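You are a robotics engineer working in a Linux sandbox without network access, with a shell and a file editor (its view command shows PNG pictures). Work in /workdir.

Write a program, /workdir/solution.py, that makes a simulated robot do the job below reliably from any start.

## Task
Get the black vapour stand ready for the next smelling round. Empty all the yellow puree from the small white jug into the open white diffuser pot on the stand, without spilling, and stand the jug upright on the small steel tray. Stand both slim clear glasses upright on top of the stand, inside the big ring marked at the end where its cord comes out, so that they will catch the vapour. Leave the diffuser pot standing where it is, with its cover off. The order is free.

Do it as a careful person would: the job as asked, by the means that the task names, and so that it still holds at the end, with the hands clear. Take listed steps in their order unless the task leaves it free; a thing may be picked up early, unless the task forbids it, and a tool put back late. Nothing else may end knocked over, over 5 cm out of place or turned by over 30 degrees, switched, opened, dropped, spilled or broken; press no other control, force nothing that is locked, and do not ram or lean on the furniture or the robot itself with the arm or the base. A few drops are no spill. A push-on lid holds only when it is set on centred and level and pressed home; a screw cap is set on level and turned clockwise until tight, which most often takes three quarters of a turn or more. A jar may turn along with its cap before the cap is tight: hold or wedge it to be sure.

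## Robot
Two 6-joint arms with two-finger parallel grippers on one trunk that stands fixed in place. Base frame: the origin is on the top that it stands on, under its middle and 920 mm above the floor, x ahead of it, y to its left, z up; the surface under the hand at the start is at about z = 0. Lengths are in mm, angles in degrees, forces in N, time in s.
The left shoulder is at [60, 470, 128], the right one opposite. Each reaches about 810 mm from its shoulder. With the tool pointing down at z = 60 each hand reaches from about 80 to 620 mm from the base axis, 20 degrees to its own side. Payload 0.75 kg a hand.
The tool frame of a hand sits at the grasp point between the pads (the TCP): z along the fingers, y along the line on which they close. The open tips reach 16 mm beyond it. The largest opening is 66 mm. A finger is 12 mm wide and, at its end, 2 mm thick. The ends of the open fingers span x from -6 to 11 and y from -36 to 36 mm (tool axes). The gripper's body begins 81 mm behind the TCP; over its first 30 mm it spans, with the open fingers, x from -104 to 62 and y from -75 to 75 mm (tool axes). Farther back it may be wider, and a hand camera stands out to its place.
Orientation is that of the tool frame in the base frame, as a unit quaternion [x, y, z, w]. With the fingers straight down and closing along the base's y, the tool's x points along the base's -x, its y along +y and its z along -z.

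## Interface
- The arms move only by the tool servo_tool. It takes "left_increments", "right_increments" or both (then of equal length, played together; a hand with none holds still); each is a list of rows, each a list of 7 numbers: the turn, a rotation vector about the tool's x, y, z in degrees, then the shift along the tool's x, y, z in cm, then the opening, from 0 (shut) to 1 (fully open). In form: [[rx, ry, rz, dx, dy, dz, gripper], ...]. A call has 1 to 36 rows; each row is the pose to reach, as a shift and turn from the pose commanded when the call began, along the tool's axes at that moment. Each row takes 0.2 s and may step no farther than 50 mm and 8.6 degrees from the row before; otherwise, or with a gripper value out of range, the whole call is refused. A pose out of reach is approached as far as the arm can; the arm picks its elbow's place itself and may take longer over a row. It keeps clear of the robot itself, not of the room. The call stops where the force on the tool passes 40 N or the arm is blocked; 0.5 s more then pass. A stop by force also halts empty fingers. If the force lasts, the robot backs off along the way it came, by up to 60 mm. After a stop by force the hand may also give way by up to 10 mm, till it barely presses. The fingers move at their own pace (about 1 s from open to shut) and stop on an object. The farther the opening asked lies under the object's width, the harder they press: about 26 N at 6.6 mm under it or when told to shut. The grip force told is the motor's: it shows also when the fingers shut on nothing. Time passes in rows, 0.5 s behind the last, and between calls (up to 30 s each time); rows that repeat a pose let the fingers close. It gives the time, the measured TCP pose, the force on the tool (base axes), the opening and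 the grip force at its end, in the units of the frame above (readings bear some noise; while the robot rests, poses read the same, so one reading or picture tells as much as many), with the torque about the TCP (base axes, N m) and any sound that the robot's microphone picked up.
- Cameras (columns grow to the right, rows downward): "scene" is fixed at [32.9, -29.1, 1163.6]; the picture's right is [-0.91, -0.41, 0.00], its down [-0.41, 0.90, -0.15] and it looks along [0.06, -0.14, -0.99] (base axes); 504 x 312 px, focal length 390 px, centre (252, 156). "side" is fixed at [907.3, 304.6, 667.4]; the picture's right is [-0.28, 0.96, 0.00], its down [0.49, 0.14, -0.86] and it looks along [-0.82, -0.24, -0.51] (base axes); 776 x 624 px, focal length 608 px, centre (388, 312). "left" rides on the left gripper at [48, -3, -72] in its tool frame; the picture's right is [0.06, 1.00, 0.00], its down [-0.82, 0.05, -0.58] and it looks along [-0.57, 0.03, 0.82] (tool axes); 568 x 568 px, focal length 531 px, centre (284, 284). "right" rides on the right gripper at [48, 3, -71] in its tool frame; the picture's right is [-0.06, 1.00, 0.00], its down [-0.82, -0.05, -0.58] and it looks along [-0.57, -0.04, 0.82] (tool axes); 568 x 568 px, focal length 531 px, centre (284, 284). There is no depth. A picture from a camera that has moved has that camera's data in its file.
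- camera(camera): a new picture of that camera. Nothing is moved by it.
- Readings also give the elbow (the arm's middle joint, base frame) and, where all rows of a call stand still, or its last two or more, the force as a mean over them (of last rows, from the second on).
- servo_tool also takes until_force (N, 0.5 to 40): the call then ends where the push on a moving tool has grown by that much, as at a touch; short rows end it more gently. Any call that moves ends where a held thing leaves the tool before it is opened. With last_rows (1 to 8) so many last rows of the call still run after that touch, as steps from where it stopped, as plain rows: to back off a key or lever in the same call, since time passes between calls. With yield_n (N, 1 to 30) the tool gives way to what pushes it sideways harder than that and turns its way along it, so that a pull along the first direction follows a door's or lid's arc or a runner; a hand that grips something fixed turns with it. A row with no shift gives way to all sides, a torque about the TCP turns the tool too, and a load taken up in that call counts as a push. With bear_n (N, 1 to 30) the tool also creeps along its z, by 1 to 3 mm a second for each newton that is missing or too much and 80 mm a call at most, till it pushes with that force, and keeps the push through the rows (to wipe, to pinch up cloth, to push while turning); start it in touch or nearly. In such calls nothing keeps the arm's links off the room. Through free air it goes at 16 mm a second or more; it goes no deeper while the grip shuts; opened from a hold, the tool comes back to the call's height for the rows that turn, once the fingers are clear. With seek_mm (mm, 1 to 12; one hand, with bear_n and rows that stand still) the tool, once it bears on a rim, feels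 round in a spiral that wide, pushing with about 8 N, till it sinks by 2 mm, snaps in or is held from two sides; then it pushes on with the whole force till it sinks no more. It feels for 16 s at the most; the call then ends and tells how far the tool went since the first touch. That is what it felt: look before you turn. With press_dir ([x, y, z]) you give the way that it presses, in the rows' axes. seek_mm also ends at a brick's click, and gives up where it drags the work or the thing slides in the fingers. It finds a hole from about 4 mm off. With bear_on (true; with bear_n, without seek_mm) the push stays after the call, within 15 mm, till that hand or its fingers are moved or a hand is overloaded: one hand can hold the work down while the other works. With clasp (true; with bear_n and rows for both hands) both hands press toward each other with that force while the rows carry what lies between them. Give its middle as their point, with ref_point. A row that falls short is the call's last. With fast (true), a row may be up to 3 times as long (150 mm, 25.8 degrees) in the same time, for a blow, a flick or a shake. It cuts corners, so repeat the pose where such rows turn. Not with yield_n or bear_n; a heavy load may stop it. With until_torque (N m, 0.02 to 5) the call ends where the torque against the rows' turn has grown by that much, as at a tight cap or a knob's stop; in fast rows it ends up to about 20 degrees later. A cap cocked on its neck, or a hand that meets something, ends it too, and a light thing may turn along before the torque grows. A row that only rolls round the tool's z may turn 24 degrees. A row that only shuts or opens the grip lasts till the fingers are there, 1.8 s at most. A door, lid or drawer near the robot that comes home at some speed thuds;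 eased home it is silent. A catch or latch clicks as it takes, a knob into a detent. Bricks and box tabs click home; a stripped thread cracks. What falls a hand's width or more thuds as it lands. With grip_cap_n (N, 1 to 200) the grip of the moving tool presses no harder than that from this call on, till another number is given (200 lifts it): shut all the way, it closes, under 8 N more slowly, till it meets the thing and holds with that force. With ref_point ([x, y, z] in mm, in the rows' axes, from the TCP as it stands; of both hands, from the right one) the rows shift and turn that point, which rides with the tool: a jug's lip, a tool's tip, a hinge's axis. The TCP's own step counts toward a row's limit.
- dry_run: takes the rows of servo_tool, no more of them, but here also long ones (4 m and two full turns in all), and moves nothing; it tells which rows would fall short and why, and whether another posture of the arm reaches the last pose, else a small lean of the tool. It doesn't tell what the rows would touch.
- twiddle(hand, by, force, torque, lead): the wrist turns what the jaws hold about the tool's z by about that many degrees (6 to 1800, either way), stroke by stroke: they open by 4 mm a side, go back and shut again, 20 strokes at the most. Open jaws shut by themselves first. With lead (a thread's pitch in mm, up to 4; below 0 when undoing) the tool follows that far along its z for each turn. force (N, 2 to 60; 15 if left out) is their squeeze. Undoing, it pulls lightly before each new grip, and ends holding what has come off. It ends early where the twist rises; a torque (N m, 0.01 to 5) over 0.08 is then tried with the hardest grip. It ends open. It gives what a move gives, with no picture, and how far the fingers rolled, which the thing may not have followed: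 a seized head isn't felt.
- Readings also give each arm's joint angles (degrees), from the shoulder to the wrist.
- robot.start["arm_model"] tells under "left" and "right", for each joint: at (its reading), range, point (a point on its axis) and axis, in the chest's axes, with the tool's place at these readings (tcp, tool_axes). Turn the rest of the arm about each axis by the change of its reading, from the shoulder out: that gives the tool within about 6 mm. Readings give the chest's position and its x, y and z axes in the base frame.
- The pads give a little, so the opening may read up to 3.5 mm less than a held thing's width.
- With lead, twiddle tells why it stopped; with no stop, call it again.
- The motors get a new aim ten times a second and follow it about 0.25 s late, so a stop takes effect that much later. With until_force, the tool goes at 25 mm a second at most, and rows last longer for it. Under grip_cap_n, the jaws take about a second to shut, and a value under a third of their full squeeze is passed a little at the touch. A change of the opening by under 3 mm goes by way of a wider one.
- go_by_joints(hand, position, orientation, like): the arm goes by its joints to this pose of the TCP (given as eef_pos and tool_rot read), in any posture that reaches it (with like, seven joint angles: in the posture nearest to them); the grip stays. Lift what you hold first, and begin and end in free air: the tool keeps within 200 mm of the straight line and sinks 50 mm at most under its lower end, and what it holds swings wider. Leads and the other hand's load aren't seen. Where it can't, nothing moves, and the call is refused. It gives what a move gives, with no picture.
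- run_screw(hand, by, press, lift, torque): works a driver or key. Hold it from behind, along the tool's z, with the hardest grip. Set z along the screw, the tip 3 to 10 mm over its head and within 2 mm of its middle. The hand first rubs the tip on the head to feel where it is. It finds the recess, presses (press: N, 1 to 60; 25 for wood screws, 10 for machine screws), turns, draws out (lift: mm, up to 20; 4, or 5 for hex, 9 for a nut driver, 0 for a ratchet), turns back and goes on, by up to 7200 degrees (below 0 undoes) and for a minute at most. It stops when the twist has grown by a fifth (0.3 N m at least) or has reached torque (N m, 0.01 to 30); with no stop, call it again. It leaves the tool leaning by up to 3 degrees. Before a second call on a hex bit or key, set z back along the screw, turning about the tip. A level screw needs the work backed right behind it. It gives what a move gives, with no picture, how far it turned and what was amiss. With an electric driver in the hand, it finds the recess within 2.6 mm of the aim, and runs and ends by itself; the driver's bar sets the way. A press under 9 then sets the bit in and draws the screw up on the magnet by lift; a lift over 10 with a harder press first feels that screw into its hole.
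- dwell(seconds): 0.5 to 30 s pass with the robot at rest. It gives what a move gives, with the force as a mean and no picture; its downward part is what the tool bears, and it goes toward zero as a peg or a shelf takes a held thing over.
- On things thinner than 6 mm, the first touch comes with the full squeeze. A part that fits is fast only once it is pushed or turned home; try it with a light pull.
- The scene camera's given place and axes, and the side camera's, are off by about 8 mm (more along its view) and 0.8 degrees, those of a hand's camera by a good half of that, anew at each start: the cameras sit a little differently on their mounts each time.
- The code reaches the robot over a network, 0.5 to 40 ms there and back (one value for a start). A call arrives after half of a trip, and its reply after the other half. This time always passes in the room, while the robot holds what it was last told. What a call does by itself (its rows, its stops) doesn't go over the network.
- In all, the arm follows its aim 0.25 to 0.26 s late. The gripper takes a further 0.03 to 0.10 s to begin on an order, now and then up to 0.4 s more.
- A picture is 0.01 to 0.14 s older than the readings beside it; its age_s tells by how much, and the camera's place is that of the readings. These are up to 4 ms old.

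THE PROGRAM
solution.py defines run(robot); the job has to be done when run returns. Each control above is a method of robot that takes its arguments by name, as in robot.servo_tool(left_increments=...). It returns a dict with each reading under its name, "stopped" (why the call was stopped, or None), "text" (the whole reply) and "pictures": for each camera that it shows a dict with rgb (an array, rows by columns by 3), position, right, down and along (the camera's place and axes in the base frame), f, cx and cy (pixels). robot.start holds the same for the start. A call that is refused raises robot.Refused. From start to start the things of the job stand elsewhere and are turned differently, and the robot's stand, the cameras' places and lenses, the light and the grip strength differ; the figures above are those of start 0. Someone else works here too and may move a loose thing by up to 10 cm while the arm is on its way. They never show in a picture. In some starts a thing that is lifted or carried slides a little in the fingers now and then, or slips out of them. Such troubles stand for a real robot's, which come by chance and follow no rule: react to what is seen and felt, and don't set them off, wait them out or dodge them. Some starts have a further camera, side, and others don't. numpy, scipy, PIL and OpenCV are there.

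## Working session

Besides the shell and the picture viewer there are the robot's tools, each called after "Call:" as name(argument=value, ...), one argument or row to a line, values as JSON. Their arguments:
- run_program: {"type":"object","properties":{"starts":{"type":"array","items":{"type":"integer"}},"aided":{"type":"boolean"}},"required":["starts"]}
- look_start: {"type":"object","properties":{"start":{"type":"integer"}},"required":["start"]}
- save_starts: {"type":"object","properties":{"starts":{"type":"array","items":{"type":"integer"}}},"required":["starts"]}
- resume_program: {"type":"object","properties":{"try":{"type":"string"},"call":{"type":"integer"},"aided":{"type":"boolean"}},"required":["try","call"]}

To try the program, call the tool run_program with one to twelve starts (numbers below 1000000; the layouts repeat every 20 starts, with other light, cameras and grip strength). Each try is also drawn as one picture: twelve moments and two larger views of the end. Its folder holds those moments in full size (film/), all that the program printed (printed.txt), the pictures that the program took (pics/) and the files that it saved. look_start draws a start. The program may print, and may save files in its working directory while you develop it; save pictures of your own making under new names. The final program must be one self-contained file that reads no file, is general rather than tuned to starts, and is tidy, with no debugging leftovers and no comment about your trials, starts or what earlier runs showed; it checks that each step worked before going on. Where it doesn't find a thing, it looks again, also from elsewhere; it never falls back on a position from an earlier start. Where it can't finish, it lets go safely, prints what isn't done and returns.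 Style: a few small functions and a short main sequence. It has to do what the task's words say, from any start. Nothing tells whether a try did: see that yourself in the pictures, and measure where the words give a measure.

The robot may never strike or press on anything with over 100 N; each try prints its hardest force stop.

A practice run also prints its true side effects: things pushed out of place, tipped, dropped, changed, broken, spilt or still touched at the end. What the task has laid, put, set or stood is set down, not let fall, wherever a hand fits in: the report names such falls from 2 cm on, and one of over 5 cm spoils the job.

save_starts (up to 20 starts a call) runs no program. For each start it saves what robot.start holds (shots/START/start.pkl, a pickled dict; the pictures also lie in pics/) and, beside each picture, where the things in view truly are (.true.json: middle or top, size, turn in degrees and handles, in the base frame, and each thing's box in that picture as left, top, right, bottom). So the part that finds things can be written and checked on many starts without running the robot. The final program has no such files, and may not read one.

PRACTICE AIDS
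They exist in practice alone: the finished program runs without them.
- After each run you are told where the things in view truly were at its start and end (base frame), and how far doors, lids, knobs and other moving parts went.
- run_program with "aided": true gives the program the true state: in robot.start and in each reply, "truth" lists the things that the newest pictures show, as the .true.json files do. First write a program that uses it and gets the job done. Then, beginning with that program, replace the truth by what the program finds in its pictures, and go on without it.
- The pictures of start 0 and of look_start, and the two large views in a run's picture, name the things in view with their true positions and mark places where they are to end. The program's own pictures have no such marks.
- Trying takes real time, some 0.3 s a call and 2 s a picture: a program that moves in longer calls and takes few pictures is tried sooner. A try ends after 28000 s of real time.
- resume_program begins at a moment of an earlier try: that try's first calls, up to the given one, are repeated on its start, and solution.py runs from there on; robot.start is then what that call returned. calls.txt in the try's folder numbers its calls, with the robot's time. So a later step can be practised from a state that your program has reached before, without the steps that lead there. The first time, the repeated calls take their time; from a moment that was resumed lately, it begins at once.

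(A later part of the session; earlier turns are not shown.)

```bash
cd /workdir && sed -n 1,330p p5_job.py
```

```text
# ---------------------------------------------------------------- looking

EYE, GAZE = np.array([47., 0, -72]), np.array([-.454, 0, .891])  # a hand camera, and a line of sight between the fingers
TOP = {'pot': 77, 'jug': 100, 'glass': 98, 'tray': 4}
SURE = {'pot': .35, 'jug': .4, 'glass': .45, 'lying glass': .42, 'tray': .3, 'stand': .17,
        'handle': .35, 'top handle': .35}  # scores that chance hardly reaches
GLIMPSE = {'pot': .2, 'jug': .36, 'tray': .25}  # the same near a known place, in the fixed cameras


def viewpoints(arm, point):
    """Postures from which the hand's camera sees the point, and how poor the view from each is."""
    azimuth, pitch, distance = grid(range(0, 360, 15), (60, 75, 90, 105, 120), (240, 300, 370, 450)).T
    tools = shift(*point) @ aim(azimuth, pitch) @ shift(*-(EYE + distance[:, None] * GAZE).T)
    q = inverse(arm.hand, tools, 1)
    rays = point + np.linspace(.2, 1, 12)[:, None] * (apply(tools, EYE[None]) - point)
    hidden = (30 - to_things(rays, arm.cell.things).min(1)).clip(0)
    usable = (arm.room(q, floor=CLUTTER) > arm.cell.margin) & (q[:, 4] > 12)
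    return q[usable], (distance / 100 + np.abs(pitch - 100) / 20 + hidden / 8)[usable]


def look_at(cell, point, unlike=()):
    """A picture of the point by the hand that sees it best, and from elsewhere than the places `unlike`."""
    options = []
    for arm in cell.arms:
        q, costs = viewpoints(arm, point)
        costs += np.abs(q - arm.joints()).max(1) / 100 + cell.random.random(len(q)) / 2
        for eye in unlike:
            costs += (130 - apart(forward(arm.hand, q) @ shift(*EYE), eye)).clip(0) / 25
        options += [(cost, arm, posture) for cost, posture in zip(costs, q)]
    if options:
        _, arm, posture = min(options, key=lambda option: option[0])
        arm.travel(posture)
        return arm.view()


def covers(view, points):
    """Which points lie well within the picture, clear of the fingers and not too far off."""
    u, v = np.moveaxis(view.pixels(points) - view.centre, -1, 0) / view.f
    rays = view.pose[:3, 3] - points
    return ((np.abs(u) < np.where(v < -.2, .44, .24)) & (np.abs(v) < .42)
            & (norm(rays, axis=1) < 480) & (rays[:, 2] > .55 * norm(rays, axis=1)))


def first_views(cell):
    """Pictures in which to seek the stand: from the fixed cameras, then from the hands, all round."""
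    yield from map(cell.view, cell.fixed)
    for x, y in grid((300, -200, 50), (0, -250, 250)):
        yield look_at(cell, np.array([x, y, POT_RIM]))


def find_stand(cell):
    """Roughly where the pot and the stand under it are."""
    for view in filter(None, first_views(cell)):
        for _, pot in search([view], 'pot', around(shift(z=PLATE), 700, STEP['pot']), 4, 0 if view.motors is None else 25)[:2]:
            score, stand = search([view], 'stand', around(pot @ shift(z=-PLATE), 215, STEP['stand']))[0]
            if score > SURE['stand']:
                return shift(*pot[:2, 3], PLATE), shift(z=-stand[2, 3]) @ stand
    raise Trouble('the stand with the pot was not seen')


def take_bearings(cell):
    """Find the pot and the stand, and by looking at pot and jug from varied postures, the errors of arms and cameras."""
    cell.things['pot'], cell.things['stand'] = find_stand(cell)
    views = [cell.view(camera) for camera in cell.fixed]
    rough = {'pot': cell.things['pot'], 'stand': cell.things['stand'], 'jug': search(views, 'jug', table_spots(cell, 'jug'))[0][1]}
    marks = [('pot', 'jug')] * len(views)
    for arm in reversed(cell.arms):
        visited = [arm.joints()]
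        for name in ('pot', 'pot', 'pot', 'pot', 'jug', 'jug'):
            q, poorness = viewpoints(arm, rough[name][:3, 3] + (0, 0, TOP[name]))
            if len(q):
                novelty = norm((q[:, None] - visited) * (1, 1, 1, 1.5, 1.5, .3), axis=2).min(1)
                visited.append(q[(novelty - 14 * poorness + cell.random.normal(0, 5, len(q))).argmax()])
                arm.travel(visited[-1])
                views.append(cell.view(arm.hand, arm.motors()))
                marks.append([name])
    poses, errors = calibrate(views, marks, rough)
    cell.things.update(pot=poses['pot'], stand=poses['stand'])
    cell.errors.update(errors)
    cell.margin, cell.overview = 25, views[:len(cell.fixed)]


def on_plate(cell, points):
    return (np.abs(apply(inv(cell.things['stand']), points)[:, :2]) < (215, 110)).all(1)


def on_table(cell, points):
    return apply(inv(cell.things['stand']), points)[:, 1] > -400


def on_tray(cell, points):
    return (np.abs(apply(inv(cell.things.get('tray', shift(9e3))), points)[:, :2]) < (62, 57)).all(1)


def free_spots(cell, name, near, reach):
    """Places on table, tray or stand, within reach of `near`, where the thing could be standing."""
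    spots = around(near, reach, STEP[kind_of(name)])
    spots[:, 2] = np.where(on_plate(cell, spots) & (kind_of(name) == 'glass'), PLATE, TRAY_FLOOR * on_tray(cell, spots))
    return spots[to_things(spots + (0, 0, 20), cell.without(name, 'tray', 'jug' if name == 'tray' else name)) > 15]


def table_spots(cell, name):
    """The free spots on the robot's side of the table."""
    spots = free_spots(cell, name, cell.things['stand'] @ shift(100, -150), 600)
    return spots[on_table(cell, spots)]


def is_standing(pose):
    return pose[2, 2] > .5


def recognise(view, looks, spots):
    """The best match at the spots: its score in terms of a sure one, and its pose."""
    matches = []
    for look in looks:
        _, thinned = np.unique((spots - spots[0] + .5) // STEP[look], axis=0, return_index=True)
        score, pose = search([view], look, spots[thinned])[0]
        matches.append((score / SURE[look], pose))
        if matches[-1][0] > 1.3:
            break
    return max(matches, key=lambda match: match[0])


def examine(cell, name, looks, view, spots):
    """The thing's pose and a picture of it, if it is at one of the spots; in doubt a second picture has to agree."""
    kind = kind_of(name)
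    sureness, pose = recognise(view, looks, spots)
    if sureness > 1.3 and is_standing(pose) and norm(pose[:3, 3] - spots[0]) < 40:
        return pose, view
    if sureness > .8:
        middle = pose if is_standing(pose) else pose @ inv(LAID)
        view = look_at(cell, middle[:3, 3] + (0, 0, TOP[kind] if is_standing(pose) else 20), [view.pose])
        again, seen = recognise(view, looks, around(middle, 30, STEP[kind])) if view else (0, pose)
        if again + sureness > 2 and apart(seen, pose) < 10:
            return seen, view


def seek(cell, name, looks, spots):
    """Look at the spots in their order, starting over from elsewhere and going farther each time."""
    top, eyes = (0, 0, TOP[kind_of(name)]), []
    for pictures in (3, 8, 30):
        left, earlier = spots, list(eyes)
        while len(left) and len(eyes) < len(earlier) + pictures:
            view, seen = look_at(cell, left[0] + top, earlier), norm(left - left[0], axis=1) < 40
            if view:
                eyes.append(view.pose)
                seen |= covers(view, left + top)
                found = examine(cell, name, looks, view, left[seen])
                if found:
                    return found
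            left = left[~seen]
    raise Trouble(f'the {name} was not seen')


def find(cell, name):
    """Find a thing, from where it last was outward, else where the fixed cameras suggest; gives a picture of it."""
    kind, last = kind_of(name), cell.things.pop(name, None)
    spots = table_spots(cell, name)
    if last is None:
        hints = search(cell.overview, kind, spots[spots[:, 2] < PLATE], 8)
        order = np.min([norm(spots - pose[:3, 3], axis=1) + 12 * k for k, (_, pose) in enumerate(hints)], 0)
    else:
        order = norm(spots[:, :2] - last[:2, 3], axis=1)
    looks = [kind] + ['lying glass'] * (kind == 'glass' and name in cell.handled)
    cell.things[name], view = seek(cell, name, looks, spots[order.argsort()])
    return view


def glance(cell, name):
    """Follow a big thing with the fixed cameras; gives whether it is 'there', 'moved' or 'hidden'."""
    last, views = cell.things[name], [cell.view(camera) for camera in cell.fixed]
    for view, arm in product(views, cell.arms):
        if arm.held:
            view.ignore(apply(arm.pose() @ inv(arm.grip), circle(42, 100)))
    stayed = refine(views, name, last, (4, 4, 0, 0, 0, 0))[0]
    score, pose = search(views, name, around(last, 130, STEP[name]))[0]
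    if apart(pose, last) > 8 and score > max(GLIMPSE[name], stayed + .13):
        cell.things[name] = pose
        return 'moved'
    return 'there' if stayed > GLIMPSE[name] else 'hidden'


# ---------------------------------------------------------------- picking up and setting down

BACK, HIGH, LIFT = 80., 200., 165.  # how far a hand backs off, and how high it and its load then rise
OPENING, WIDTH = {'jug': .5, 'glass': 1.}, {'jug': (5, 18), 'glass': (27, 41)}
ENOUGH, AMPLE = 5., 20.  # clearances
YAW, JUG_FOOT = np.arange(0, 360, 10.), 32.


def raised(poses, height):
    return shift(z=(height - poses[..., 2, 3]).clip(0)) @ poses


def way_in(tools):
    """The tool's way down from above, and in along its own axis."""
    before = tools @ shift(z=-BACK)
    return np.stack([raised(before, HIGH), raised(before, HIGH - 50), before, tools @ shift(z=-BACK / 2), tools], -3)


def lean_of(arm):
    """The tilt that the load has when the hand is held as it was at the grasp."""
    x, y, z = (arm.hold @ inv(arm.grip))[2, :3]
    return np.array([0, 0, 0, y, -x, 0]) * np.degrees(np.arccos(min(z, 1))) / max(np.hypot(x, y), 1e-9)


def rocked(lean):
    """The pose of a jug that leans on the edge of its foot."""
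    edge = shift(*JUG_FOOT * np.array([lean[4], -lean[3]]) / max(norm(lean), 1e-9))
    return edge @ nudge(lean) @ inv(edge)


def righted(grip, lean):
    """The grip once a leaning thing has turned upright between the fingers."""
    return shift(*grip[:3, 3]) @ nudge(lean) @ shift(*-grip[:3, 3]) @ grip


def access(arm, name, places, grip, lean=np.zeros(6)):
    """For each bend of the wrist and place: the room to take or leave the thing there, and the postures above it."""
    gap = 66 * OPENING[kind_of(name)]
    empty, room = arm.postures(way_in(places @ righted(grip, lean)), gap=gap, without=[name])
    places = places @ rocked(lean)
    ups = np.stack([shift(z=35.) @ places, raised(places, LIFT - 50), raised(places, LIFT)], -3) @ grip
    loaded, loaded_room = arm.postures(ups, gap=gap / 2, load=name, grip=grip)
    return np.minimum(room, loaded_room), empty[..., 0, :], loaded[..., -1, :]


def best(merits):
    return np.unravel_index(merits.argmax(), merits.shape)


def sight(arm, name, place, grip):
    """Where the thing before the hand now is; trouble if it has left its place."""
    look, reach, pivot = 'glass', (12, 12, 0, 0, 0, 0), np.eye(4)
    if not is_standing(place):
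        look, reach, pivot = 'lying glass', (0, 12, 0, 0, 0, 6), inv(LAID)
    elif name == 'jug':
        look, reach = ('handle', (12, 0, 9, 0, 0, 0)) if grip[2, 2] > -.7 else ('top handle', (6, 12, 0, 0, 0, 0))
    score, seen = refine([arm.view()], look, place, reach, pivot)
    if score < .7 * SURE[look] or apart(seen, place) > 11:
        raise Trouble(f'the {name} is not seen where it was')
    return seen


def grasp(arm, name, place, grip, above):
    """Come down by the posture `above`, make sure the thing is still at its place, and shut the fingers on it."""
    arm.travel(above)
    if name == 'jug' and glance(arm.cell, name) == 'moved':
        raise Trouble('the jug has been moved')
    arm.errand = name, place @ grip
    arm.cell.handled.add(name)
    arm.jaws(OPENING[kind_of(name)])
    for back, mm in ((BACK, 20), (35., 12)):
        arm.slide(place @ grip @ shift(z=-back), mm)
        arm.settle(place @ grip @ shift(z=-back), 3)
        place = sight(arm, name, place, grip)
    arm.slide(place @ grip, 7)
    arm.settle(place @ grip, 2)
    reached = inv(place) @ arm.pose()
    arm.hold = arm.grip = reached @ shift(y=difference(reached, grip)[1])
    arm.unsure = False
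    arm.jaws(0)
    arm.held, arm.cell.things[name] = name, place
    check_hold(arm)


def holds(arm):
    narrow, wide = WIDTH[kind_of(arm.held)]
    return narrow < arm.read('grip_width') < wide


def check_hold(arm):
    if not holds(arm):
        raise Trouble(f'the {arm.held} is not in the fingers')


def lift(arm):
    place = arm.pose() @ inv(arm.grip)
    arm.slide(shift(z=30.) @ place @ arm.grip, 6)
    check_hold(arm)
    arm.slide(raised(place, LIFT) @ arm.grip)
    check_hold(arm)


def set_down(arm, place, leeway):
    """Lower the load till the place bears it: the hand then stops sinking and feels a push."""
    tool, level = place @ arm.grip, 48.
    arm.errand = arm.held, tool
    arm.slide(shift(z=level) @ tool)
    check_hold(arm)
    free = arm.read('wrist_force')[2]
    for _ in range(25):
        error = arm.error(tool)
        height, step = -error[0, 2], np.clip(-error[0, 2] - 13, 4, 12)
        if height < -leeway:
            break
        if height > 16:
            free = max(free, arm.read('wrist_force')[2])
        if height > 5:
            arm.bias[:2] += .5 * error[0, :2].clip(-6, 6)
        level -= step
        arm.slide(shift(z=level) @ tool, 3)
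        if arm.read('wrist_force')[2] > free + 4 and height + arm.error(tool)[0, 2] < .75 * step:
            return check_hold(arm)
    raise Trouble(f'the {arm.held} met no ground')


def let_go(arm):
    """Open the fingers, back out the way they came and rise."""
    name, tool = arm.errand
    if arm.held:
        arm.cell.things[name], tool = arm.pose() @ inv(arm.grip), arm.pose()
        arm.cell.fallen = arm.cell.fallen - {name} if holds(arm) else arm.cell.fallen | {name}
    arm.jaws(OPENING[kind_of(name)])
    arm.held, arm.errand, arm.bias, way = None, None, np.zeros(6), way_in(tool)
    if arm.pose()[2, 3] < way[0, 2, 3] - 15:
        if name == 'jug':
            arm.brace()
        arm.slide(way[2], 10)
        arm.slide(way[0], 20)
        arm.settle(way[0], 10)
    arm.jaws(1.)


def carry(arm, room, postures, dislikes=0.):
    """Carry the load upright to the best roomy posture, a new one if it did not show in this; gives that one's index."""
    effort = np.abs(postures - arm.joints()).max(-1) / 15
    merit = np.where(room > ENOUGH, room.clip(max=AMPLE) - dislikes - effort - 10 * (arm.unsure & (effort < 1.5)), -999)
    for _ in range(4):
        k = best(merit)
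```

```bash
cd /workdir && sed -n 331,640p p5_job.py
```

```text
        if merit[k] > -999:
            try:
                path = arm.way_to(postures[k])
            except Trouble:
                merit[np.abs(postures - postures[k]).max(-1) < 30] = -999
            else:
                arm.go_along(path)
                check_hold(arm)
                return k[1]
    raise Trouble(f'the {arm.held} cannot be brought to its place')


def feel(arm):
    """See how the load now lies in the fingers; gives whether it has shifted much."""
    pose, pivot = arm.pose() @ inv(arm.grip), shift(*arm.grip[:3, 3])
    if arm.held == 'jug':
        seen = track_jug([arm.cell.view(camera) for camera in arm.cell.fixed], arm.view(), pose, pivot)
    else:
        seen = track_glass(arm.view(), pose, pivot)
    arm.unsure = seen is None and arm.held == 'jug'
    if seen is None:
        return False
    arm.grip = inv(seen) @ arm.pose()
    return np.abs(difference(pose @ pivot, seen @ pivot)).max() > 7


def landing(arm, places, dislikes):
    """Carry the load to above the best place at which it can land; gives that place and how the load will lean."""
    leans = np.outer((0, .3, .6, 1) if arm.held == 'jug' else [0], lean_of(arm))
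    room, _, above = (np.concatenate(part, 1) for part in zip(*(access(arm, arm.held, places, arm.grip, lean) for lean in leans)))
    k = carry(arm, room, above, (np.zeros(len(places)) + dislikes + norm(leans, axis=1)[:, None] / 1.5).ravel())
    return places[k % len(places)], leans[k // len(places)]


def put(arm, places, dislikes=0.):
    """Set the load down on one of the places; a jug that has to land on its edge is then drawn upright."""
    for _ in range(4):
        place, lean = landing(arm, places, dislikes)
        if not (feel(arm) or arm.unsure):
            break
    set_down(arm, place @ rocked(lean), 16 + norm(lean))
    if norm(lean) > 4:
        arm.grip = righted(arm.grip, lean)
        arm.slide(place @ arm.grip, 4)
    let_go(arm)


def spare_places(cell, name, near, rest=np.eye(4)):
    """Free places on the table about `near`, and how little each is liked."""
    spots = around(shift(*near[:2, 3]), 250, 40)
    spots = spots[(to_things(spots, cell.without(name)) > 60) & on_table(cell, spots)]
    places = (shift(*spots.T)[:, None] @ turn('z', YAW[::3])).reshape(-1, 4, 4)
    return places @ rest, apart(places, near) / 20 + 8 * cell.random.random(len(places))


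def recover(cell):
    """Set what is still held down where it was or on a free place nearby, and get the hands clear."""
    for arm in cell.arms:
        if arm.held and holds(arm):
            if (arm.pose() @ inv(arm.grip))[2, 3] < LIFT - 40:
                lift(arm)
            was = cell.things[arm.held]
            places, dislikes = spare_places(cell, arm.held, was, np.eye(4) if is_standing(was) else LAID)
            put(arm, np.vstack([was[None], places]), np.r_[0, dislikes])
        elif arm.errand:
            let_go(arm)


# ---------------------------------------------------------------- the jug

LIP, TILTS = np.array([39., 0, 99]), np.arange(0, 131, 5.)
# One finger through the handle, and how little each hold is liked: the steeper, the lower in the loop and the less firm.
HOLDS = [(shift(-71, 0, height) @ aim(90 * side, pitch) @ shift(-2, 0, 3), dislike)
         for side in (1, -1) for pitch, height, dislike in ((16, 65, 0), (22, 63.5, 6), (28, 62, 20))]
PINCHES = [shift(-55, 0, 88) @ aim(0, pitch) @ turn('z', roll) for pitch in (90, 70, 105, 50) for roll in (0, 180)]


def pouring(pot, leans, azimuths):
    """The jug's poses as it tips about its lip, which comes down over the pot's mouth."""
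    height = np.interp(TILTS, (0, 45, 70, 140), (150, 62, 27, 22)) + POT_RIM
    back = np.interp(TILTS, (0, 45, 70, 100, 140), (52, 22, 12, 8, 0))
    lips = shift(*pot[:2, 3]) @ turn('z', azimuths)[..., None, :, :] @ shift(-back, 0, height) @ turn('y', TILTS)
    return lips @ turn('x', leans)[..., None, :, :] @ shift(*-LIP)


def pour_access(arm, grip, leans, azimuths):
    """For each bend and way of pouring: the room for it, and the posture in which it begins."""
    tools = pouring(arm.cell.things['pot'], leans, azimuths)[:, ::2] @ grip
    q, room = arm.postures(tools, gap=12, load='jug', grip=grip, without=['pot'])
    room = np.minimum(room, arm.postures(tools, gap=12, without=['jug'])[1])
    return np.fmin(room, (q[..., 2].min(-1) - STRETCHED) / 2), q[..., 0, :]


def tray_places(cell):
    return shift(*cell.things['tray'][:2, 3], TRAY_FLOOR) @ turn('z', YAW)


def jug_holds(cell, places):
    """For each arm and hold: the merit of taking the jug at the places, given that it must pour and reach the tray."""
    for arm, (grip, dislike) in product(cell.arms, HOLDS):
        later = np.minimum(pour_access(arm, grip, 0., YAW)[0].max(1), access(arm, 'jug', tray_places(cell), grip)[0].max(1))
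        room, above, _ = access(arm, 'jug', places, grip)
        stretch = (norm((places @ grip)[:, :2, 3] - SHOULDER[arm.hand][:2], axis=1) - 500).clip(0)
        merit = min(later.max(), AMPLE) - 2 * (AMPLE - room).clip(0) - dislike - 3 * (later < AMPLE)[:, None] - stretch / 10
        yield np.where(np.minimum(room, later.max()) > ENOUGH, merit, -99), arm, grip, above


def turn_jug(cell, least):
    """Pinch the top of the handle and slide the jug round till a hold has the least merit; gives False if there is no way."""
    jug = cell.things['jug']
    moves = grid((0, -45, 45), (0, -45, 45), [0], [0], [0], range(-150, 151, 15))
    places = jug @ nudge(moves)
    merits = np.max([merit for merit, *_ in jug_holds(cell, places)], (0, 1)) - norm(moves * (.12, .12, 0, 0, 0, .04), axis=1)
    for k in np.argsort(-merits)[:min(40, (merits > max(least, -50)).sum())]:
        path = jug @ nudge(np.outer(np.linspace(0, 1, 10), moves[k]))
        for arm in cell.arms:
            for grip in PINCHES:
                q, room = arm.postures(way_in(path[[0, -1]] @ grip), gap=33, without=['jug'])
                room = np.minimum(room.min(1), arm.postures(path @ grip, gap=12, load='jug', grip=grip, floor=-50)[1])
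                if room.max() > 2 * ENOUGH:
                    grasp(arm, 'jug', jug, grip, q[room.argmax(), 0, 0])
                    arm.follow(jug @ nudge(np.outer(np.linspace(0, 1, 36), moves[k])) @ arm.grip)
                    let_go(arm)
                    return True
    return False


def take_jug(cell):
    """Take the jug by its handle, turning it first where that gains a much better hold."""
    for gain in (6.5, 15, 999):
        merit, arm, grip, above = max(jug_holds(cell, cell.things['jug'][None]), key=lambda option: option[0].max())
        if merit.max() + gain > AMPLE or not turn_jug(cell, merit.max() + gain):
            break
        find(cell, 'jug')
    if merit.max() < -50:
        raise Trouble('no hand can take the jug')
    grasp(arm, 'jug', cell.things['jug'], grip, above[best(merit)])
    lift(arm)
    return arm


def firm_grip(arm):
    """The grip on the jug, provided that it is fit for pouring."""
    if norm(difference(arm.hold, arm.grip)[3:]) > 25:
        raise Trouble('the jug has swung in the fingers')
    return arm.grip


def pour(cell, arm):
    """Tip the jug over the pot stage by stage, let it drain, and right it again whatever happens."""
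    ways = grid((0, -9, 9, -18, 18), YAW)
    dislikes = np.abs(ways[:, 0]) * 1.5
    for _ in range(4):
        way = ways[carry(arm, *pour_access(arm, firm_grip(arm), *ways.T), dislikes)]
        shifted, pot = feel(arm), glance(cell, 'pot')
        if pot == 'there' and not (shifted or arm.unsure):
            break
        if pot == 'hidden':
            dislikes += 12 * (np.cos(np.radians(ways[:, 1] - way[1])) > .85)
    if arm.unsure:
        raise Trouble('it was not seen how the jug lies in the fingers')
    jugs, grip, done = pouring(cell.things['pot'], *way), firm_grip(arm), 0
    try:
        for end in np.searchsorted(TILTS, (5, 30, 50, *range(65, 140, 10))):
            arm.follow(jugs[done:end] @ grip)
            done = end
            check_hold(arm)
            if TILTS[end - 1] in (45, 60):
                feel(arm)
                grip = firm_grip(arm)
            arm.settle(jugs[end - 1] @ grip, 5, 8)
        cell.call('dwell', seconds=6)
    finally:
        arm.bias[2] = max(arm.bias[2], 0) + 15
        arm.follow(jugs[done::-1] @ grip)


def is_full(view, jug):
    """Whether puree shows on the jug's floor, in a picture from above; the white rim gives the light's colour."""
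    rim, mouth = (cv2.remap(view.rgb, np.float32(view.pixels(apply(jug, points)))[None], None, cv2.INTER_LINEAR)[0] + 10.
                  for points in (circle(JUG_RIM, 100), around(shift(z=100.), 25, 1)))
    red, green, blue = (mouth / np.median(rim, 0)).T
    return (blue < .8 * np.minimum(red, green)).mean() > .1


def serve_jug(cell):
    """Look at the jug and do what it still needs; gives whether it was done already."""
    if 'tray' not in cell.things or glance(cell, 'tray') != 'there':
        find(cell, 'tray')
    full = is_full(find(cell, 'jug'), cell.things['jug'])
    if not full and apart(cell.things['jug'], cell.things['tray']) < 28 and 'jug' not in cell.fallen:
        return True
    arm = take_jug(cell)
    feel(arm)
    if full:
        pour(cell, arm)
    glance(cell, 'tray')
    put(arm, tray_places(cell))
    return False


# ---------------------------------------------------------------- the glasses

GLASS_GRIPS = [(shift(z=72) @ aim(0, pitch) @ turn('z', roll) @ shift(-3), (90 - pitch) / 6 + roll / 90)
               for pitch in (90, 75, 60, 45) for roll in (0, 180)]
LYING_GRIPS = [(shift(-6, 0, z) @ aim(0, pitch) @ turn('z', roll), abs(pitch - 40) / 6 + abs(z - 60) / 8)
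               for z, pitch, roll in product((60, 45, 75, 25), (40, 55, 25, 10, 0, -25, -45), (0, 180))]
GLASS_YAW = np.arange(0, 360, 20.)


def ring_places(cell, name):
    """Places for a glass well inside the ring, clear of what stands there, and how little each is liked."""
    ring = cell.things['stand'] @ RING
    radius, angle = grid((0, 30, 48, 56, 63, 71), range(0, 360, 20)).T
    spots = ring @ turn('z', angle) @ shift(radius)
    gap = to_things(spots[:, None, :3, 3] + (0, 0, 40), cell.without(name, 'stand'))[:, 0] - 20
    keep = (gap > 10) & ((radius > 0) | (angle == 0))
    dislike = np.interp(radius, (48, 63, 71), (0, 4, 15)) + (25 - gap).clip(0) / 3
    return (spots[keep, None] @ turn('z', GLASS_YAW)).reshape(-1, 4, 4), np.repeat(dislike[keep], len(GLASS_YAW))


def laying_places(cell, name):
    """Places to lay a fallen glass on, from which a hand can stand it up."""
    places, dislikes = spare_places(cell, name, cell.things[name], LAID)
    room = np.max([access(arm, name, places, grip)[0] for arm in cell.arms for grip, _ in LYING_GRIPS[:2]], (0, 1))
    return places[room > ENOUGH + 2], dislikes[room > ENOUGH + 2]


def move_glass(cell, name, places, dislikes):
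    """Bring the glass to one of the places by the best arm and grip; gives False if there is none."""
    glass, options = cell.things[name], []
    picks, grips = (glass @ turn('z', GLASS_YAW), GLASS_GRIPS) if is_standing(glass) else (glass[None], LYING_GRIPS)
    for arm in cell.arms:
        for grip, dislike in grips:
            room, above, _ = access(arm, name, picks, grip)
            if room.max() > ENOUGH and AMPLE - dislike > max([option[0] for option in options], default=-99):
                later = access(arm, name, places, grip)[0]
                later = np.where(later > ENOUGH, later.clip(max=AMPLE) - dislikes, -999).max(1, initial=-999)
                merit = (room.clip(max=AMPLE) + later[:, None]) / 2 - dislike - np.abs(above[..., [3, 5]]).sum(-1) / 100
                merit = np.where(room > ENOUGH, merit + cell.random.random(), -999)
                options.append((merit.max(), arm, grip, picks[best(merit)[1]], above[best(merit)]))
    merit, arm, grip, pick, above = max(options, key=lambda option: option[0], default=[-999] * 5)
    if merit > -99:
        grasp(arm, name, pick, grip, above)
        lift(arm)
        put(arm, places, dislikes)
    return merit > -99


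def serve_glass(cell, name):
    """Look at the glass and stand it in the ring, or else somewhere handier; gives whether it stood there already."""
    find(cell, name)
    glass, ring = cell.things[name], cell.things['stand'] @ RING
    if is_standing(glass) and apart(glass, ring) < 78 and glass[2, 3] > PLATE / 2 and name not in cell.fallen:
        return True
    glance(cell, 'pot')
    if not (move_glass(cell, name, *ring_places(cell, name)) or move_glass(cell, name, *spare_places(cell, name, ring))
            or move_glass(cell, name, *laying_places(cell, name))):
        raise Trouble(f'no hand can take the {name}')
    return False


# ---------------------------------------------------------------- the job

GLASSES = 'first glass', 'second glass'
GOALS = [('empty the jug and stand it on the tray', serve_jug)] + [
    (f'stand the {name} in the ring', serve_glass, name) for name in GLASSES]


def survey(cell):
    if not cell.overview:
        take_bearings(cell)
    for name in ('tray', 'jug', *GLASSES):
        if name not in cell.things:
            find(cell, name)
    return True


def park(cell):
    for arm in cell.arms:
        arm.travel(PARKED)
    return True


def achieve(cell, goal, step, *arguments):
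    """Repeat a step till it reports that its goal is met, getting out of any trouble in between."""
    for _ in range(5):
        try:
            recover(cell)
            if step(cell, *arguments):
                return True
        except Trouble as trouble:
            print(f'{goal}: {trouble}')
    return False


def run(robot):
    cell, undone = Cell(robot), [goal[0] for goal in GOALS]
    if achieve(cell, 'find the things', survey):
        for _ in ('do', 'check'):
            undone = [goal[0] for goal in GOALS if not achieve(cell, *goal)]
    if not achieve(cell, 'get the hands clear', park):
        undone.append('get the hands clear')
    print('Not done: ' + '; '.join(undone) if undone else 'All done.')
```

```bash
cd /workdir && cat lg.sh brief.sh; for s in 400 402; do echo "=== $s"; grep -n -E "DROP|TRUTH aroma|> serve|! |> move_glass|> grasp|Traceback|Error|stand the|STOPPED" runs/053_start$s/printed.txt | cut -c1-190 | head -70; done
```

```text
#!/bin/bash
# lg.sh RUN START [from-pattern] [to-pattern]
f=/workdir/runs/$(printf %03d $1)_start$2/printed.txt
sed -E 's/ +/ /g' $f | awk -v a="${3:-.}" -v b="${4:-NEVERMATCH}" '$0~a{p=1} p&&$0~b{exit} p' | grep -v -E "${X:-slide|settle|travel|> seek|> sight|> glance|jaws}|^\.$|====" | cut -c1-${W:-150} | head -${N:-120}
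#!/bin/bash
# brief.sh RUN : troubles and events of all starts of a run
for d in /workdir/runs/$(printf %03d $1)_start*; do echo "== $(basename $d)"; sed -E 's/ +/ /g' $d/printed.txt | grep -E "^(empty|stand|find|get|All|Not|Trace)|STOPPED|TEXT|> turn_jug|Error" | cut -c1-170 | uniq -c | head -${N:-14}; done
=== 400
5:    0    1 #1      TRUTH aroma glass (76.0, -63.0, 49.0) -143.0 0
6:    0    1 #1      TRUTH aroma glass (66.0, 105.0, 49.0) -176.0 0
54:  116  197 #91  > move_glass  first glass arr810 arr810
55:  116  198 #91   > grasp right first glass (74.9 -65.0 0.0 y0 t0.0) (3.0 0.0 72.0 y180 t180.0) [87.5  8.9 84.  -0.  87.1 87.5]
72:  134  219 #106   DROP first glass (66.2 -70.1 47.7 y-0 t8.0) tilt 9.063512113075362
75:  139  222 #109   ! move_glass the first glass is not in the fingers
76:stand the first glass in the ring: the first glass is not in the fingers
86:  147  229 #117     TRUTH aroma glass (-17.0, -78.0, 18.0) -79.0 92
158:  243  354 #203  > move_glass  first glass arr810 arr810
159:  243  354 #203  > move_glass  first glass arr72 arr72
160:  243  355 #203  > move_glass  first glass arr39 arr39
161:stand the first glass in the ring: no hand can take the first glass
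186:  263  388 #221  > move_glass  first glass arr810 arr810
187:  263  389 #221  > move_glass  first glass arr72 arr72
188:  263  391 #221  > move_glass  first glass arr41 arr41
189:stand the first glass in the ring: no hand can take the first glass
214:  283  418 #238  > move_glass  first glass arr810 arr810
215:  283  418 #238  > move_glass  first glass arr72 arr72
216:  283  420 #238  > move_glass  first glass arr41 arr41
217:stand the first glass in the ring: no hand can take the first glass
415:  582  760 #492    ! seek the first glass was not seen
416:  582  760 #492   ! find the first glass was not seen
417:stand the first glass in the ring: the first glass was not seen
426:  585  766 #497  > move_glass  second glass arr810 arr810
427:  585  768 #497   > grasp left second glass (66.5 103.1 0.0 y-80 t0.0) (2.6 0.0 73.5 y180 t150.0) [ 94.3 -23.1 123.6  -9.2  50.7  18.3]
451:  608  790 #516    DROP second glass (138.9 32.8 220.7 y-102 t4.2) tilt 3.152195748693636
455:  613  794 #519    ! put the second glass is not in the fingers
456:  613  794 #519   ! move_glass the second glass is not in the fingers
457:stand the second glass in the ring: the second glass is not in the fingers
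466:  620  800 #526     TRUTH aroma glass (61.0, 100.0, 18.0) 44.0 92
488:  639  825 #546  > move_glass  second glass arr810 arr810
489:  639  832 #546   > grasp left second glass (98.7 68.7 20.5 y-39 t92.4) (-6.0 0.0 60.0 y180 t130.0) [122.3 -11.1 117.8 -44.4  73.1 -83.5]
509:  674  862 #568       TRUTH aroma glass (343.0, -68.0, 203.0) -127.0 3
533:  696  885 #589       TRUTH aroma glass (342.0, -68.0, 124.0) -127.0 0
576:  746  945 #632  > move_glass  first glass arr324 arr324
577:  746  945 #632  > move_glass  first glass arr72 arr72
578:  746  947 #632  > move_glass  first glass arr75 arr75
579:stand the first glass in the ring: no hand can take the first glass
604:  767  978 #651  > move_glass  first glass arr324 arr324
605:  767  979 #651  > move_glass  first glass arr72 arr72
606:  767  981 #651  > move_glass  first glass arr74 arr74
607:stand the first glass in the ring: no hand can take the first glass
620:  777  997 #659  > move_glass  first glass arr324 arr324
621:  777  997 #659  > move_glass  first glass arr72 arr72
622:  777  999 #659  > move_glass  first glass arr74 arr74
623:stand the first glass in the ring: no hand can take the first glass
648:  803 1031 #680  > move_glass  first glass arr324 arr324
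649:  803 1033 #680  > move_glass  first glass arr72 arr72
650:  803 1034 #680  > move_glass  first glass arr76 arr76
651:stand the first glass in the ring: no hand can take the first glass
678:  838 1073 #710  > move_glass  first glass arr324 arr324
679:  838 1073 #710  > move_glass  first glass arr72 arr72
680:  838 1074 #710  > move_glass  first glass arr76 arr76
681:stand the first glass in the ring: no hand can take the first glass
688:Not done: stand the first glass in the ring
=== 402
5:    0    1 #1      TRUTH aroma glass (73.0, 82.0, 49.0) 17.0 0
6:    0    1 #1      TRUTH aroma glass (8.0, 261.0, 49.0) -163.0 0
53:  107  188 #83  > move_glass  first glass arr846 arr846
54:  107  189 #83   > grasp left first glass (6.8 259.8 0.0 y-100 t0.0) (3.0 0.0 72.0 y180 t180.0) [104.1 -26.3 120.9  -0.   85.5   4.1]
70:  120  201 #93   DROP first glass (7.1 277.4 109.9 y-100 t11.1) tilt 9.27110031874216
74:  126  205 #96   ! move_glass the first glass is not in the fingers
75:stand the first glass in the ring: the first glass is not in the fingers
83:  133  212 #102     TRUTH aroma glass (6293.0, -526.0, -60923.0) -7.0 93
84:Traceback (most recent call last):
100:AttributeError: 'NoneType' object has no attribute 'pose'
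```

```bash
cd /workdir && for s in 403 404 405; do echo "=== $s"; grep -n -E "DROP|TRUTH aroma|> serve|! |> move_glass|> grasp|Traceback|Error|stand the|STOPPED" runs/053_start$s/printed.txt | cut -c1-170 | head -50; done
```

```text
=== 403
5:    0    1 #1      TRUTH aroma glass (94.0, 73.0, 49.0) 34.0 0
6:    0    1 #1      TRUTH aroma glass (75.0, 257.0, 49.0) 137.0 0
53:  113  206 #86  > move_glass  first glass arr1080 arr1080
54:  113  207 #86   > grasp left first glass (75.1 257.6 0.0 y-80 t0.0) (3.0 0.0 72.0 y180 t180.0) [ 85.9 -27.1 121.4  -0.   85.7   5.9]
70:  128  222 #98   DROP first glass (84.3 261.8 48.9 y-80 t8.1) tilt 9.2266848225374
73:  132  225 #101   ! move_glass the first glass is not in the fingers
74:stand the first glass in the ring: the first glass is not in the fingers
82:  139  230 #107     TRUTH aroma glass (88.0, 258.0, 49.0) 139.0 0
93:  146  241 #118  > move_glass  first glass arr1080 arr1080
94:  146  242 #118   > grasp left first glass (89.7 259.0 0.0 y-80 t0.0) (3.0 0.0 72.0 y180 t180.0) [ 81.9 -27.1 121.4  -0.   85.7   1.9]
113:  167  266 #134       TRUTH aroma glass (261.0, 109.0, 211.0) 129.0 1
135:  186  289 #150       TRUTH aroma glass (267.0, 110.0, 124.0) 129.0 0
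145:  188  295 #154  > move_glass  second glass arr648 arr648
146:  188  296 #154   > grasp left second glass (98.9 75.0 0.0 y-80 t0.0) (3.0 0.0 72.0 y180 t180.0) [84.3  7.8 85.5 -0.  86.7  4.3]
172:  211  319 #173    DROP second glass (333.1 100.1 155.4 y-32 t3.5) tilt 3.670837466253234
176:  216  323 #176    ! put the second glass is not in the fingers
177:  216  323 #176   ! move_glass the second glass is not in the fingers
178:stand the second glass in the ring: the second glass is not in the fingers
181:  219  324 #177   ! let_go a place is out of the left arm's reach
182:stand the second glass in the ring: a place is out of the left arm's reach
184:  221  327 #180     TRUTH aroma glass (290.0, 154.0, 93.0) 30.0 92
397:  518  679 #433    ! seek the second glass was not seen
398:  518  679 #433   ! find the second glass was not seen
399:stand the second glass in the ring: the second glass was not seen
583:  792  994 #661    ! seek the second glass was not seen
584:  792  994 #661   ! find the second glass was not seen
585:stand the second glass in the ring: the second glass was not seen
714:  972 1199 #809  > move_glass  second glass arr648 arr648
715:  972 1199 #809  > move_glass  second glass arr96 arr96
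716:  972 1200 #809  > move_glass  second glass arr24 arr24
717:stand the second glass in the ring: no hand can take the second glass
819: 1090 1357 #910  > move_glass  second glass arr594 arr594
820: 1090 1357 #910  > move_glass  second glass arr96 arr96
821: 1090 1358 #910  > move_glass  second glass arr24 arr24
822:stand the second glass in the ring: no hand can take the second glass
835: 1098 1369 #916  > move_glass  second glass arr594 arr594
836: 1098 1369 #916  > move_glass  second glass arr96 arr96
837: 1098 1370 #916  > move_glass  second glass arr24 arr24
838:stand the second glass in the ring: no hand can take the second glass
857: 1110 1389 #927  > move_glass  second glass arr594 arr594
858: 1110 1389 #927  > move_glass  second glass arr96 arr96
859: 1110 1390 #927  > move_glass  second glass arr24 arr24
860:stand the second glass in the ring: no hand can take the second glass
905: 1165 1464 #973  > move_glass  second glass arr594 arr594
906: 1165 1464 #973  > move_glass  second glass arr96 arr96
907: 1165 1465 #973  > move_glass  second glass arr24 arr24
908:stand the second glass in the ring: no hand can take the second glass
992: 1268 1596 #1057  > move_glass  second glass arr594 arr594
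993: 1268 1597 #1057  > move_glass  second glass arr96 arr96
994: 1268 1598 #1057  > move_glass  second glass arr24 arr24
=== 404
5:    0    1 #1      TRUTH aroma glass (88.0, 17.0, 49.0) 2.0 0
6:    0    1 #1      TRUTH aroma glass (89.0, 96.0, 49.0) -54.0 0
53:  113  188 #85  > move_glass  first glass arr1206 arr1206
54:  113  190 #85   > grasp left first glass (91.9 91.6 0.0 y-80 t0.0) (3.0 0.0 72.0 y180 t180.0) [85.1  4.5 89.8 -0.  85.7  5.1]
70:  129  212 #98   DROP first glass (98.3 88.9 31.8 y-80 t8.8) tilt 13.313773828557519
73:  134  216 #101   ! move_glass the first glass is not in the fingers
74:stand the first glass in the ring: the first glass is not in the fingers
83:  142  223 #108     TRUTH aroma glass (88.0, 17.0, 49.0) 3.0 0
84:  142  223 #108     TRUTH aroma glass (128.0, 18.0, 18.0) 26.0 92
151:  224  330 #180  > move_glass  first glass arr1206 arr1206
152:  224  331 #180  > move_glass  first glass arr72 arr72
153:  224  332 #180  > move_glass  first glass arr112 arr112
154:stand the first glass in the ring: no hand can take the first glass
167:  232  345 #187  > move_glass  first glass arr1206 arr1206
168:  232  345 #187  > move_glass  first glass arr72 arr72
169:  232  348 #187  > move_glass  first glass arr112 arr112
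170:stand the first glass in the ring: no hand can take the first glass
183:  240  360 #193  > move_glass  first glass arr1206 arr1206
184:  240  360 #193  > move_glass  first glass arr72 arr72
185:  240  363 #193  > move_glass  first glass arr110 arr110
186:stand the first glass in the ring: no hand can take the first glass
199:  248  377 #199  > move_glass  first glass arr1206 arr1206
200:  248  378 #199  > move_glass  first glass arr72 arr72
201:  248  381 #199  > move_glass  first glass arr111 arr111
202:stand the first glass in the ring: no hand can take the first glass
211:  253  387 #203  > move_glass  second glass arr1206 arr1206
212:  253  392 #203   > grasp left second glass (91.7 12.1 0.0 y-140 t0.0) (3.0 0.0 72.0 y180 t180.0) [ 86.3  20.4  67.3   0.   92.2 -53.7]
232:  275  412 #217    DROP second glass (241.3 48.1 151.0 y-132 t7.4) tilt 5.414200576609096
235:  280  416 #220    ! put the second glass is not in the fingers
236:  280  416 #220   ! move_glass the second glass is not in the fingers
237:stand the second glass in the ring: the second glass is not in the fingers
240:  282  417 #221   ! let_go a place is out of the left arm's reach
241:stand the second glass in the ring: a place is out of the left arm's reach
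243:  283  419 #223     TRUTH aroma glass (252.0, 121.0, 93.0) -12.0 92
244:  283  419 #223     TRUTH aroma glass (133.0, 21.0, 18.0) 31.0 92
449:  551  739 #451    ! seek the second glass was not seen
450:  551  739 #451   ! find the second glass was not seen
451:stand the second glass in the ring: the second glass was not seen
598:  757  977 #624  > move_glass  second glass arr1206 arr1206
599:  757  997 #624   > grasp left second glass (253.5 80.3 95.5 y-101 t92.4) (-6.0 0.0 60.0 y180 t130.0) [ 31.2 -12.7 119.4  44.7  64.   93.4]
620:  799 1032 #645       TRUTH aroma glass (272.0, 86.0, 200.0) -109.0 1
623:  801 1037 #647       TRUTH aroma glass (271.0, 88.0, 202.0) -110.0 1
646:  823 1059 #666       TRUTH aroma glass (273.0, 84.0, 124.0) -113.0 0
661:  834 1073 #677  > move_glass  first glass arr576 arr576
662:  834 1074 #677  > move_glass  first glass arr84 arr84
663:  834 1075 #677  > move_glass  first glass arr116 arr116
664:stand the first glass in the ring: no hand can take the first glass
678:  850 1093 #690  > move_glass  first glass arr576 arr576
679:  850 1094 #690  > move_glass  first glass arr84 arr84
680:  850 1095 #690  > move_glass  first glass arr114 arr114
=== 405
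5:    0    1 #1      TRUTH aroma glass (103.0, 28.0, 49.0) -72.0 0
6:    0    1 #1      TRUTH aroma glass (31.0, 112.0, 49.0) 115.0 0
53:  112  194 #85  > move_glass  first glass arr1152 arr1152
54:  112  195 #85   > grasp left first glass (31.8 109.3 0.0 y-80 t0.0) (3.0 0.0 72.0 y180 t180.0) [94.4  1.1 94.  -0.  84.8 14.4]
70:  126  207 #95   DROP first glass (46.6 108.6 86.4 y-80 t10.1) tilt 11.130669368875974
74:  130  211 #98   ! move_glass the first glass is not in the fingers
75:stand the first glass in the ring: the first glass is not in the fingers
84:  138  218 #105     TRUTH aroma glass (103.0, 70.0, 18.0) -108.0 92
108:  154  246 #124  > move_glass  first glass arr1152 arr1152
109:  154  246 #124  > move_glass  first glass arr84 arr84
110:  154  248 #124  > move_glass  first glass arr175 arr175
111:stand the first glass in the ring: no hand can take the first glass
124:  162  259 #130  > move_glass  first glass arr1152 arr1152
125:  162  260 #130  > move_glass  first glass arr84 arr84
126:  162  264 #130  > move_glass  first glass arr175 arr175
127:stand the first glass in the ring: no hand can take the first glass
140:  170  277 #136  > move_glass  first glass arr1152 arr1152
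141:  170  279 #136  > move_glass  first glass arr84 arr84
142:  170  282 #136  > move_glass  first glass arr175 arr175
143:stand the first glass in the ring: no hand can take the first glass
156:  178  294 #142  > move_glass  first glass arr1152 arr1152
157:  178  294 #142  > move_glass  first glass arr84 arr84
158:  178  296 #142  > move_glass  first glass arr174 arr174
159:stand the first glass in the ring: no hand can take the first glass
168:  183  304 #146  > move_glass  second glass arr1152 arr1152
169:  183  308 #146   > grasp left second glass (105.9 23.1 0.0 y-80 t0.0) (3.0 0.0 72.0 y180 t180.0) [84.1 18.5 70.2 -0.  91.2  4.1]
189:  206  327 #163    STOPPED stopped in row 8 (left hand): the held thing left the tool; the commanded pose is now the measured one | [1.3, -10.1, 5.5] [-0.3, 0.6, 0.3]
190:  206  327 #163    ! lift the left hand was stopped: stopped in row 8 (left hand): the held thing left the tool; the commanded pose is now the measured one
191:  206  327 #163   ! move_glass the left hand was stopped: stopped in row 8 (left hand): the held thing left the tool; the commanded pose is now the measured one
192:stand the second glass in the ring: the left hand was stopped: stopped in row 8 (left hand): the held thing left the tool; the commanded pose is now the measured one
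202:  213  334 #169       TRUTH aroma glass (104.0, 28.0, 49.0) -80.0 0
208:  213  337 #171  > move_glass  second glass arr1152 arr1152
209:  213  345 #171   > grasp left second glass (105.7 26.2 0.0 y-100 t0.0) (3.0 0.0 72.0 y180 t180.0) [ 84.2  17.9  71.3   0.   90.9 -15.8]
233:  236  365 #187    DROP second glass (168.6 38.0 151.7 y-96 t13.3) tilt 11.773427862688713
236:  240  368 #190    ! put the second glass is not in the fingers
237:  240  368 #190   ! move_glass the second glass is not in the fingers
238:stand the second glass in the ring: the second glass is not in the fingers
241:  242  370 #191   ! let_go a place is out of the left arm's reach
242:stand the second glass in the ring: a place is out of the left arm's reach
244:  245  372 #194     TRUTH aroma glass (160.0, -23.0, 18.0) 171.0 92
245:  245  372 #194     TRUTH aroma glass (125.0, 123.0, 18.0) 66.0 92
260:  256  388 #208  > move_glass  second glass arr1152 arr1152
261:  256  389 #208  > move_glass  second glass arr60 arr60
262:  256  391 #208  > move_glass  second glass arr136 arr136
263:stand the second glass in the ring: no hand can take the second glass
276:  263  404 #214  > move_glass  second glass arr1152 arr1152
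277:  263  405 #214  > move_glass  second glass arr60 arr60
278:  263  407 #214  > move_glass  second glass arr137 arr137
279:stand the second glass in the ring: no hand can take the second glass
333:  331  485 #268  > move_glass  first glass arr1152 arr1152
```

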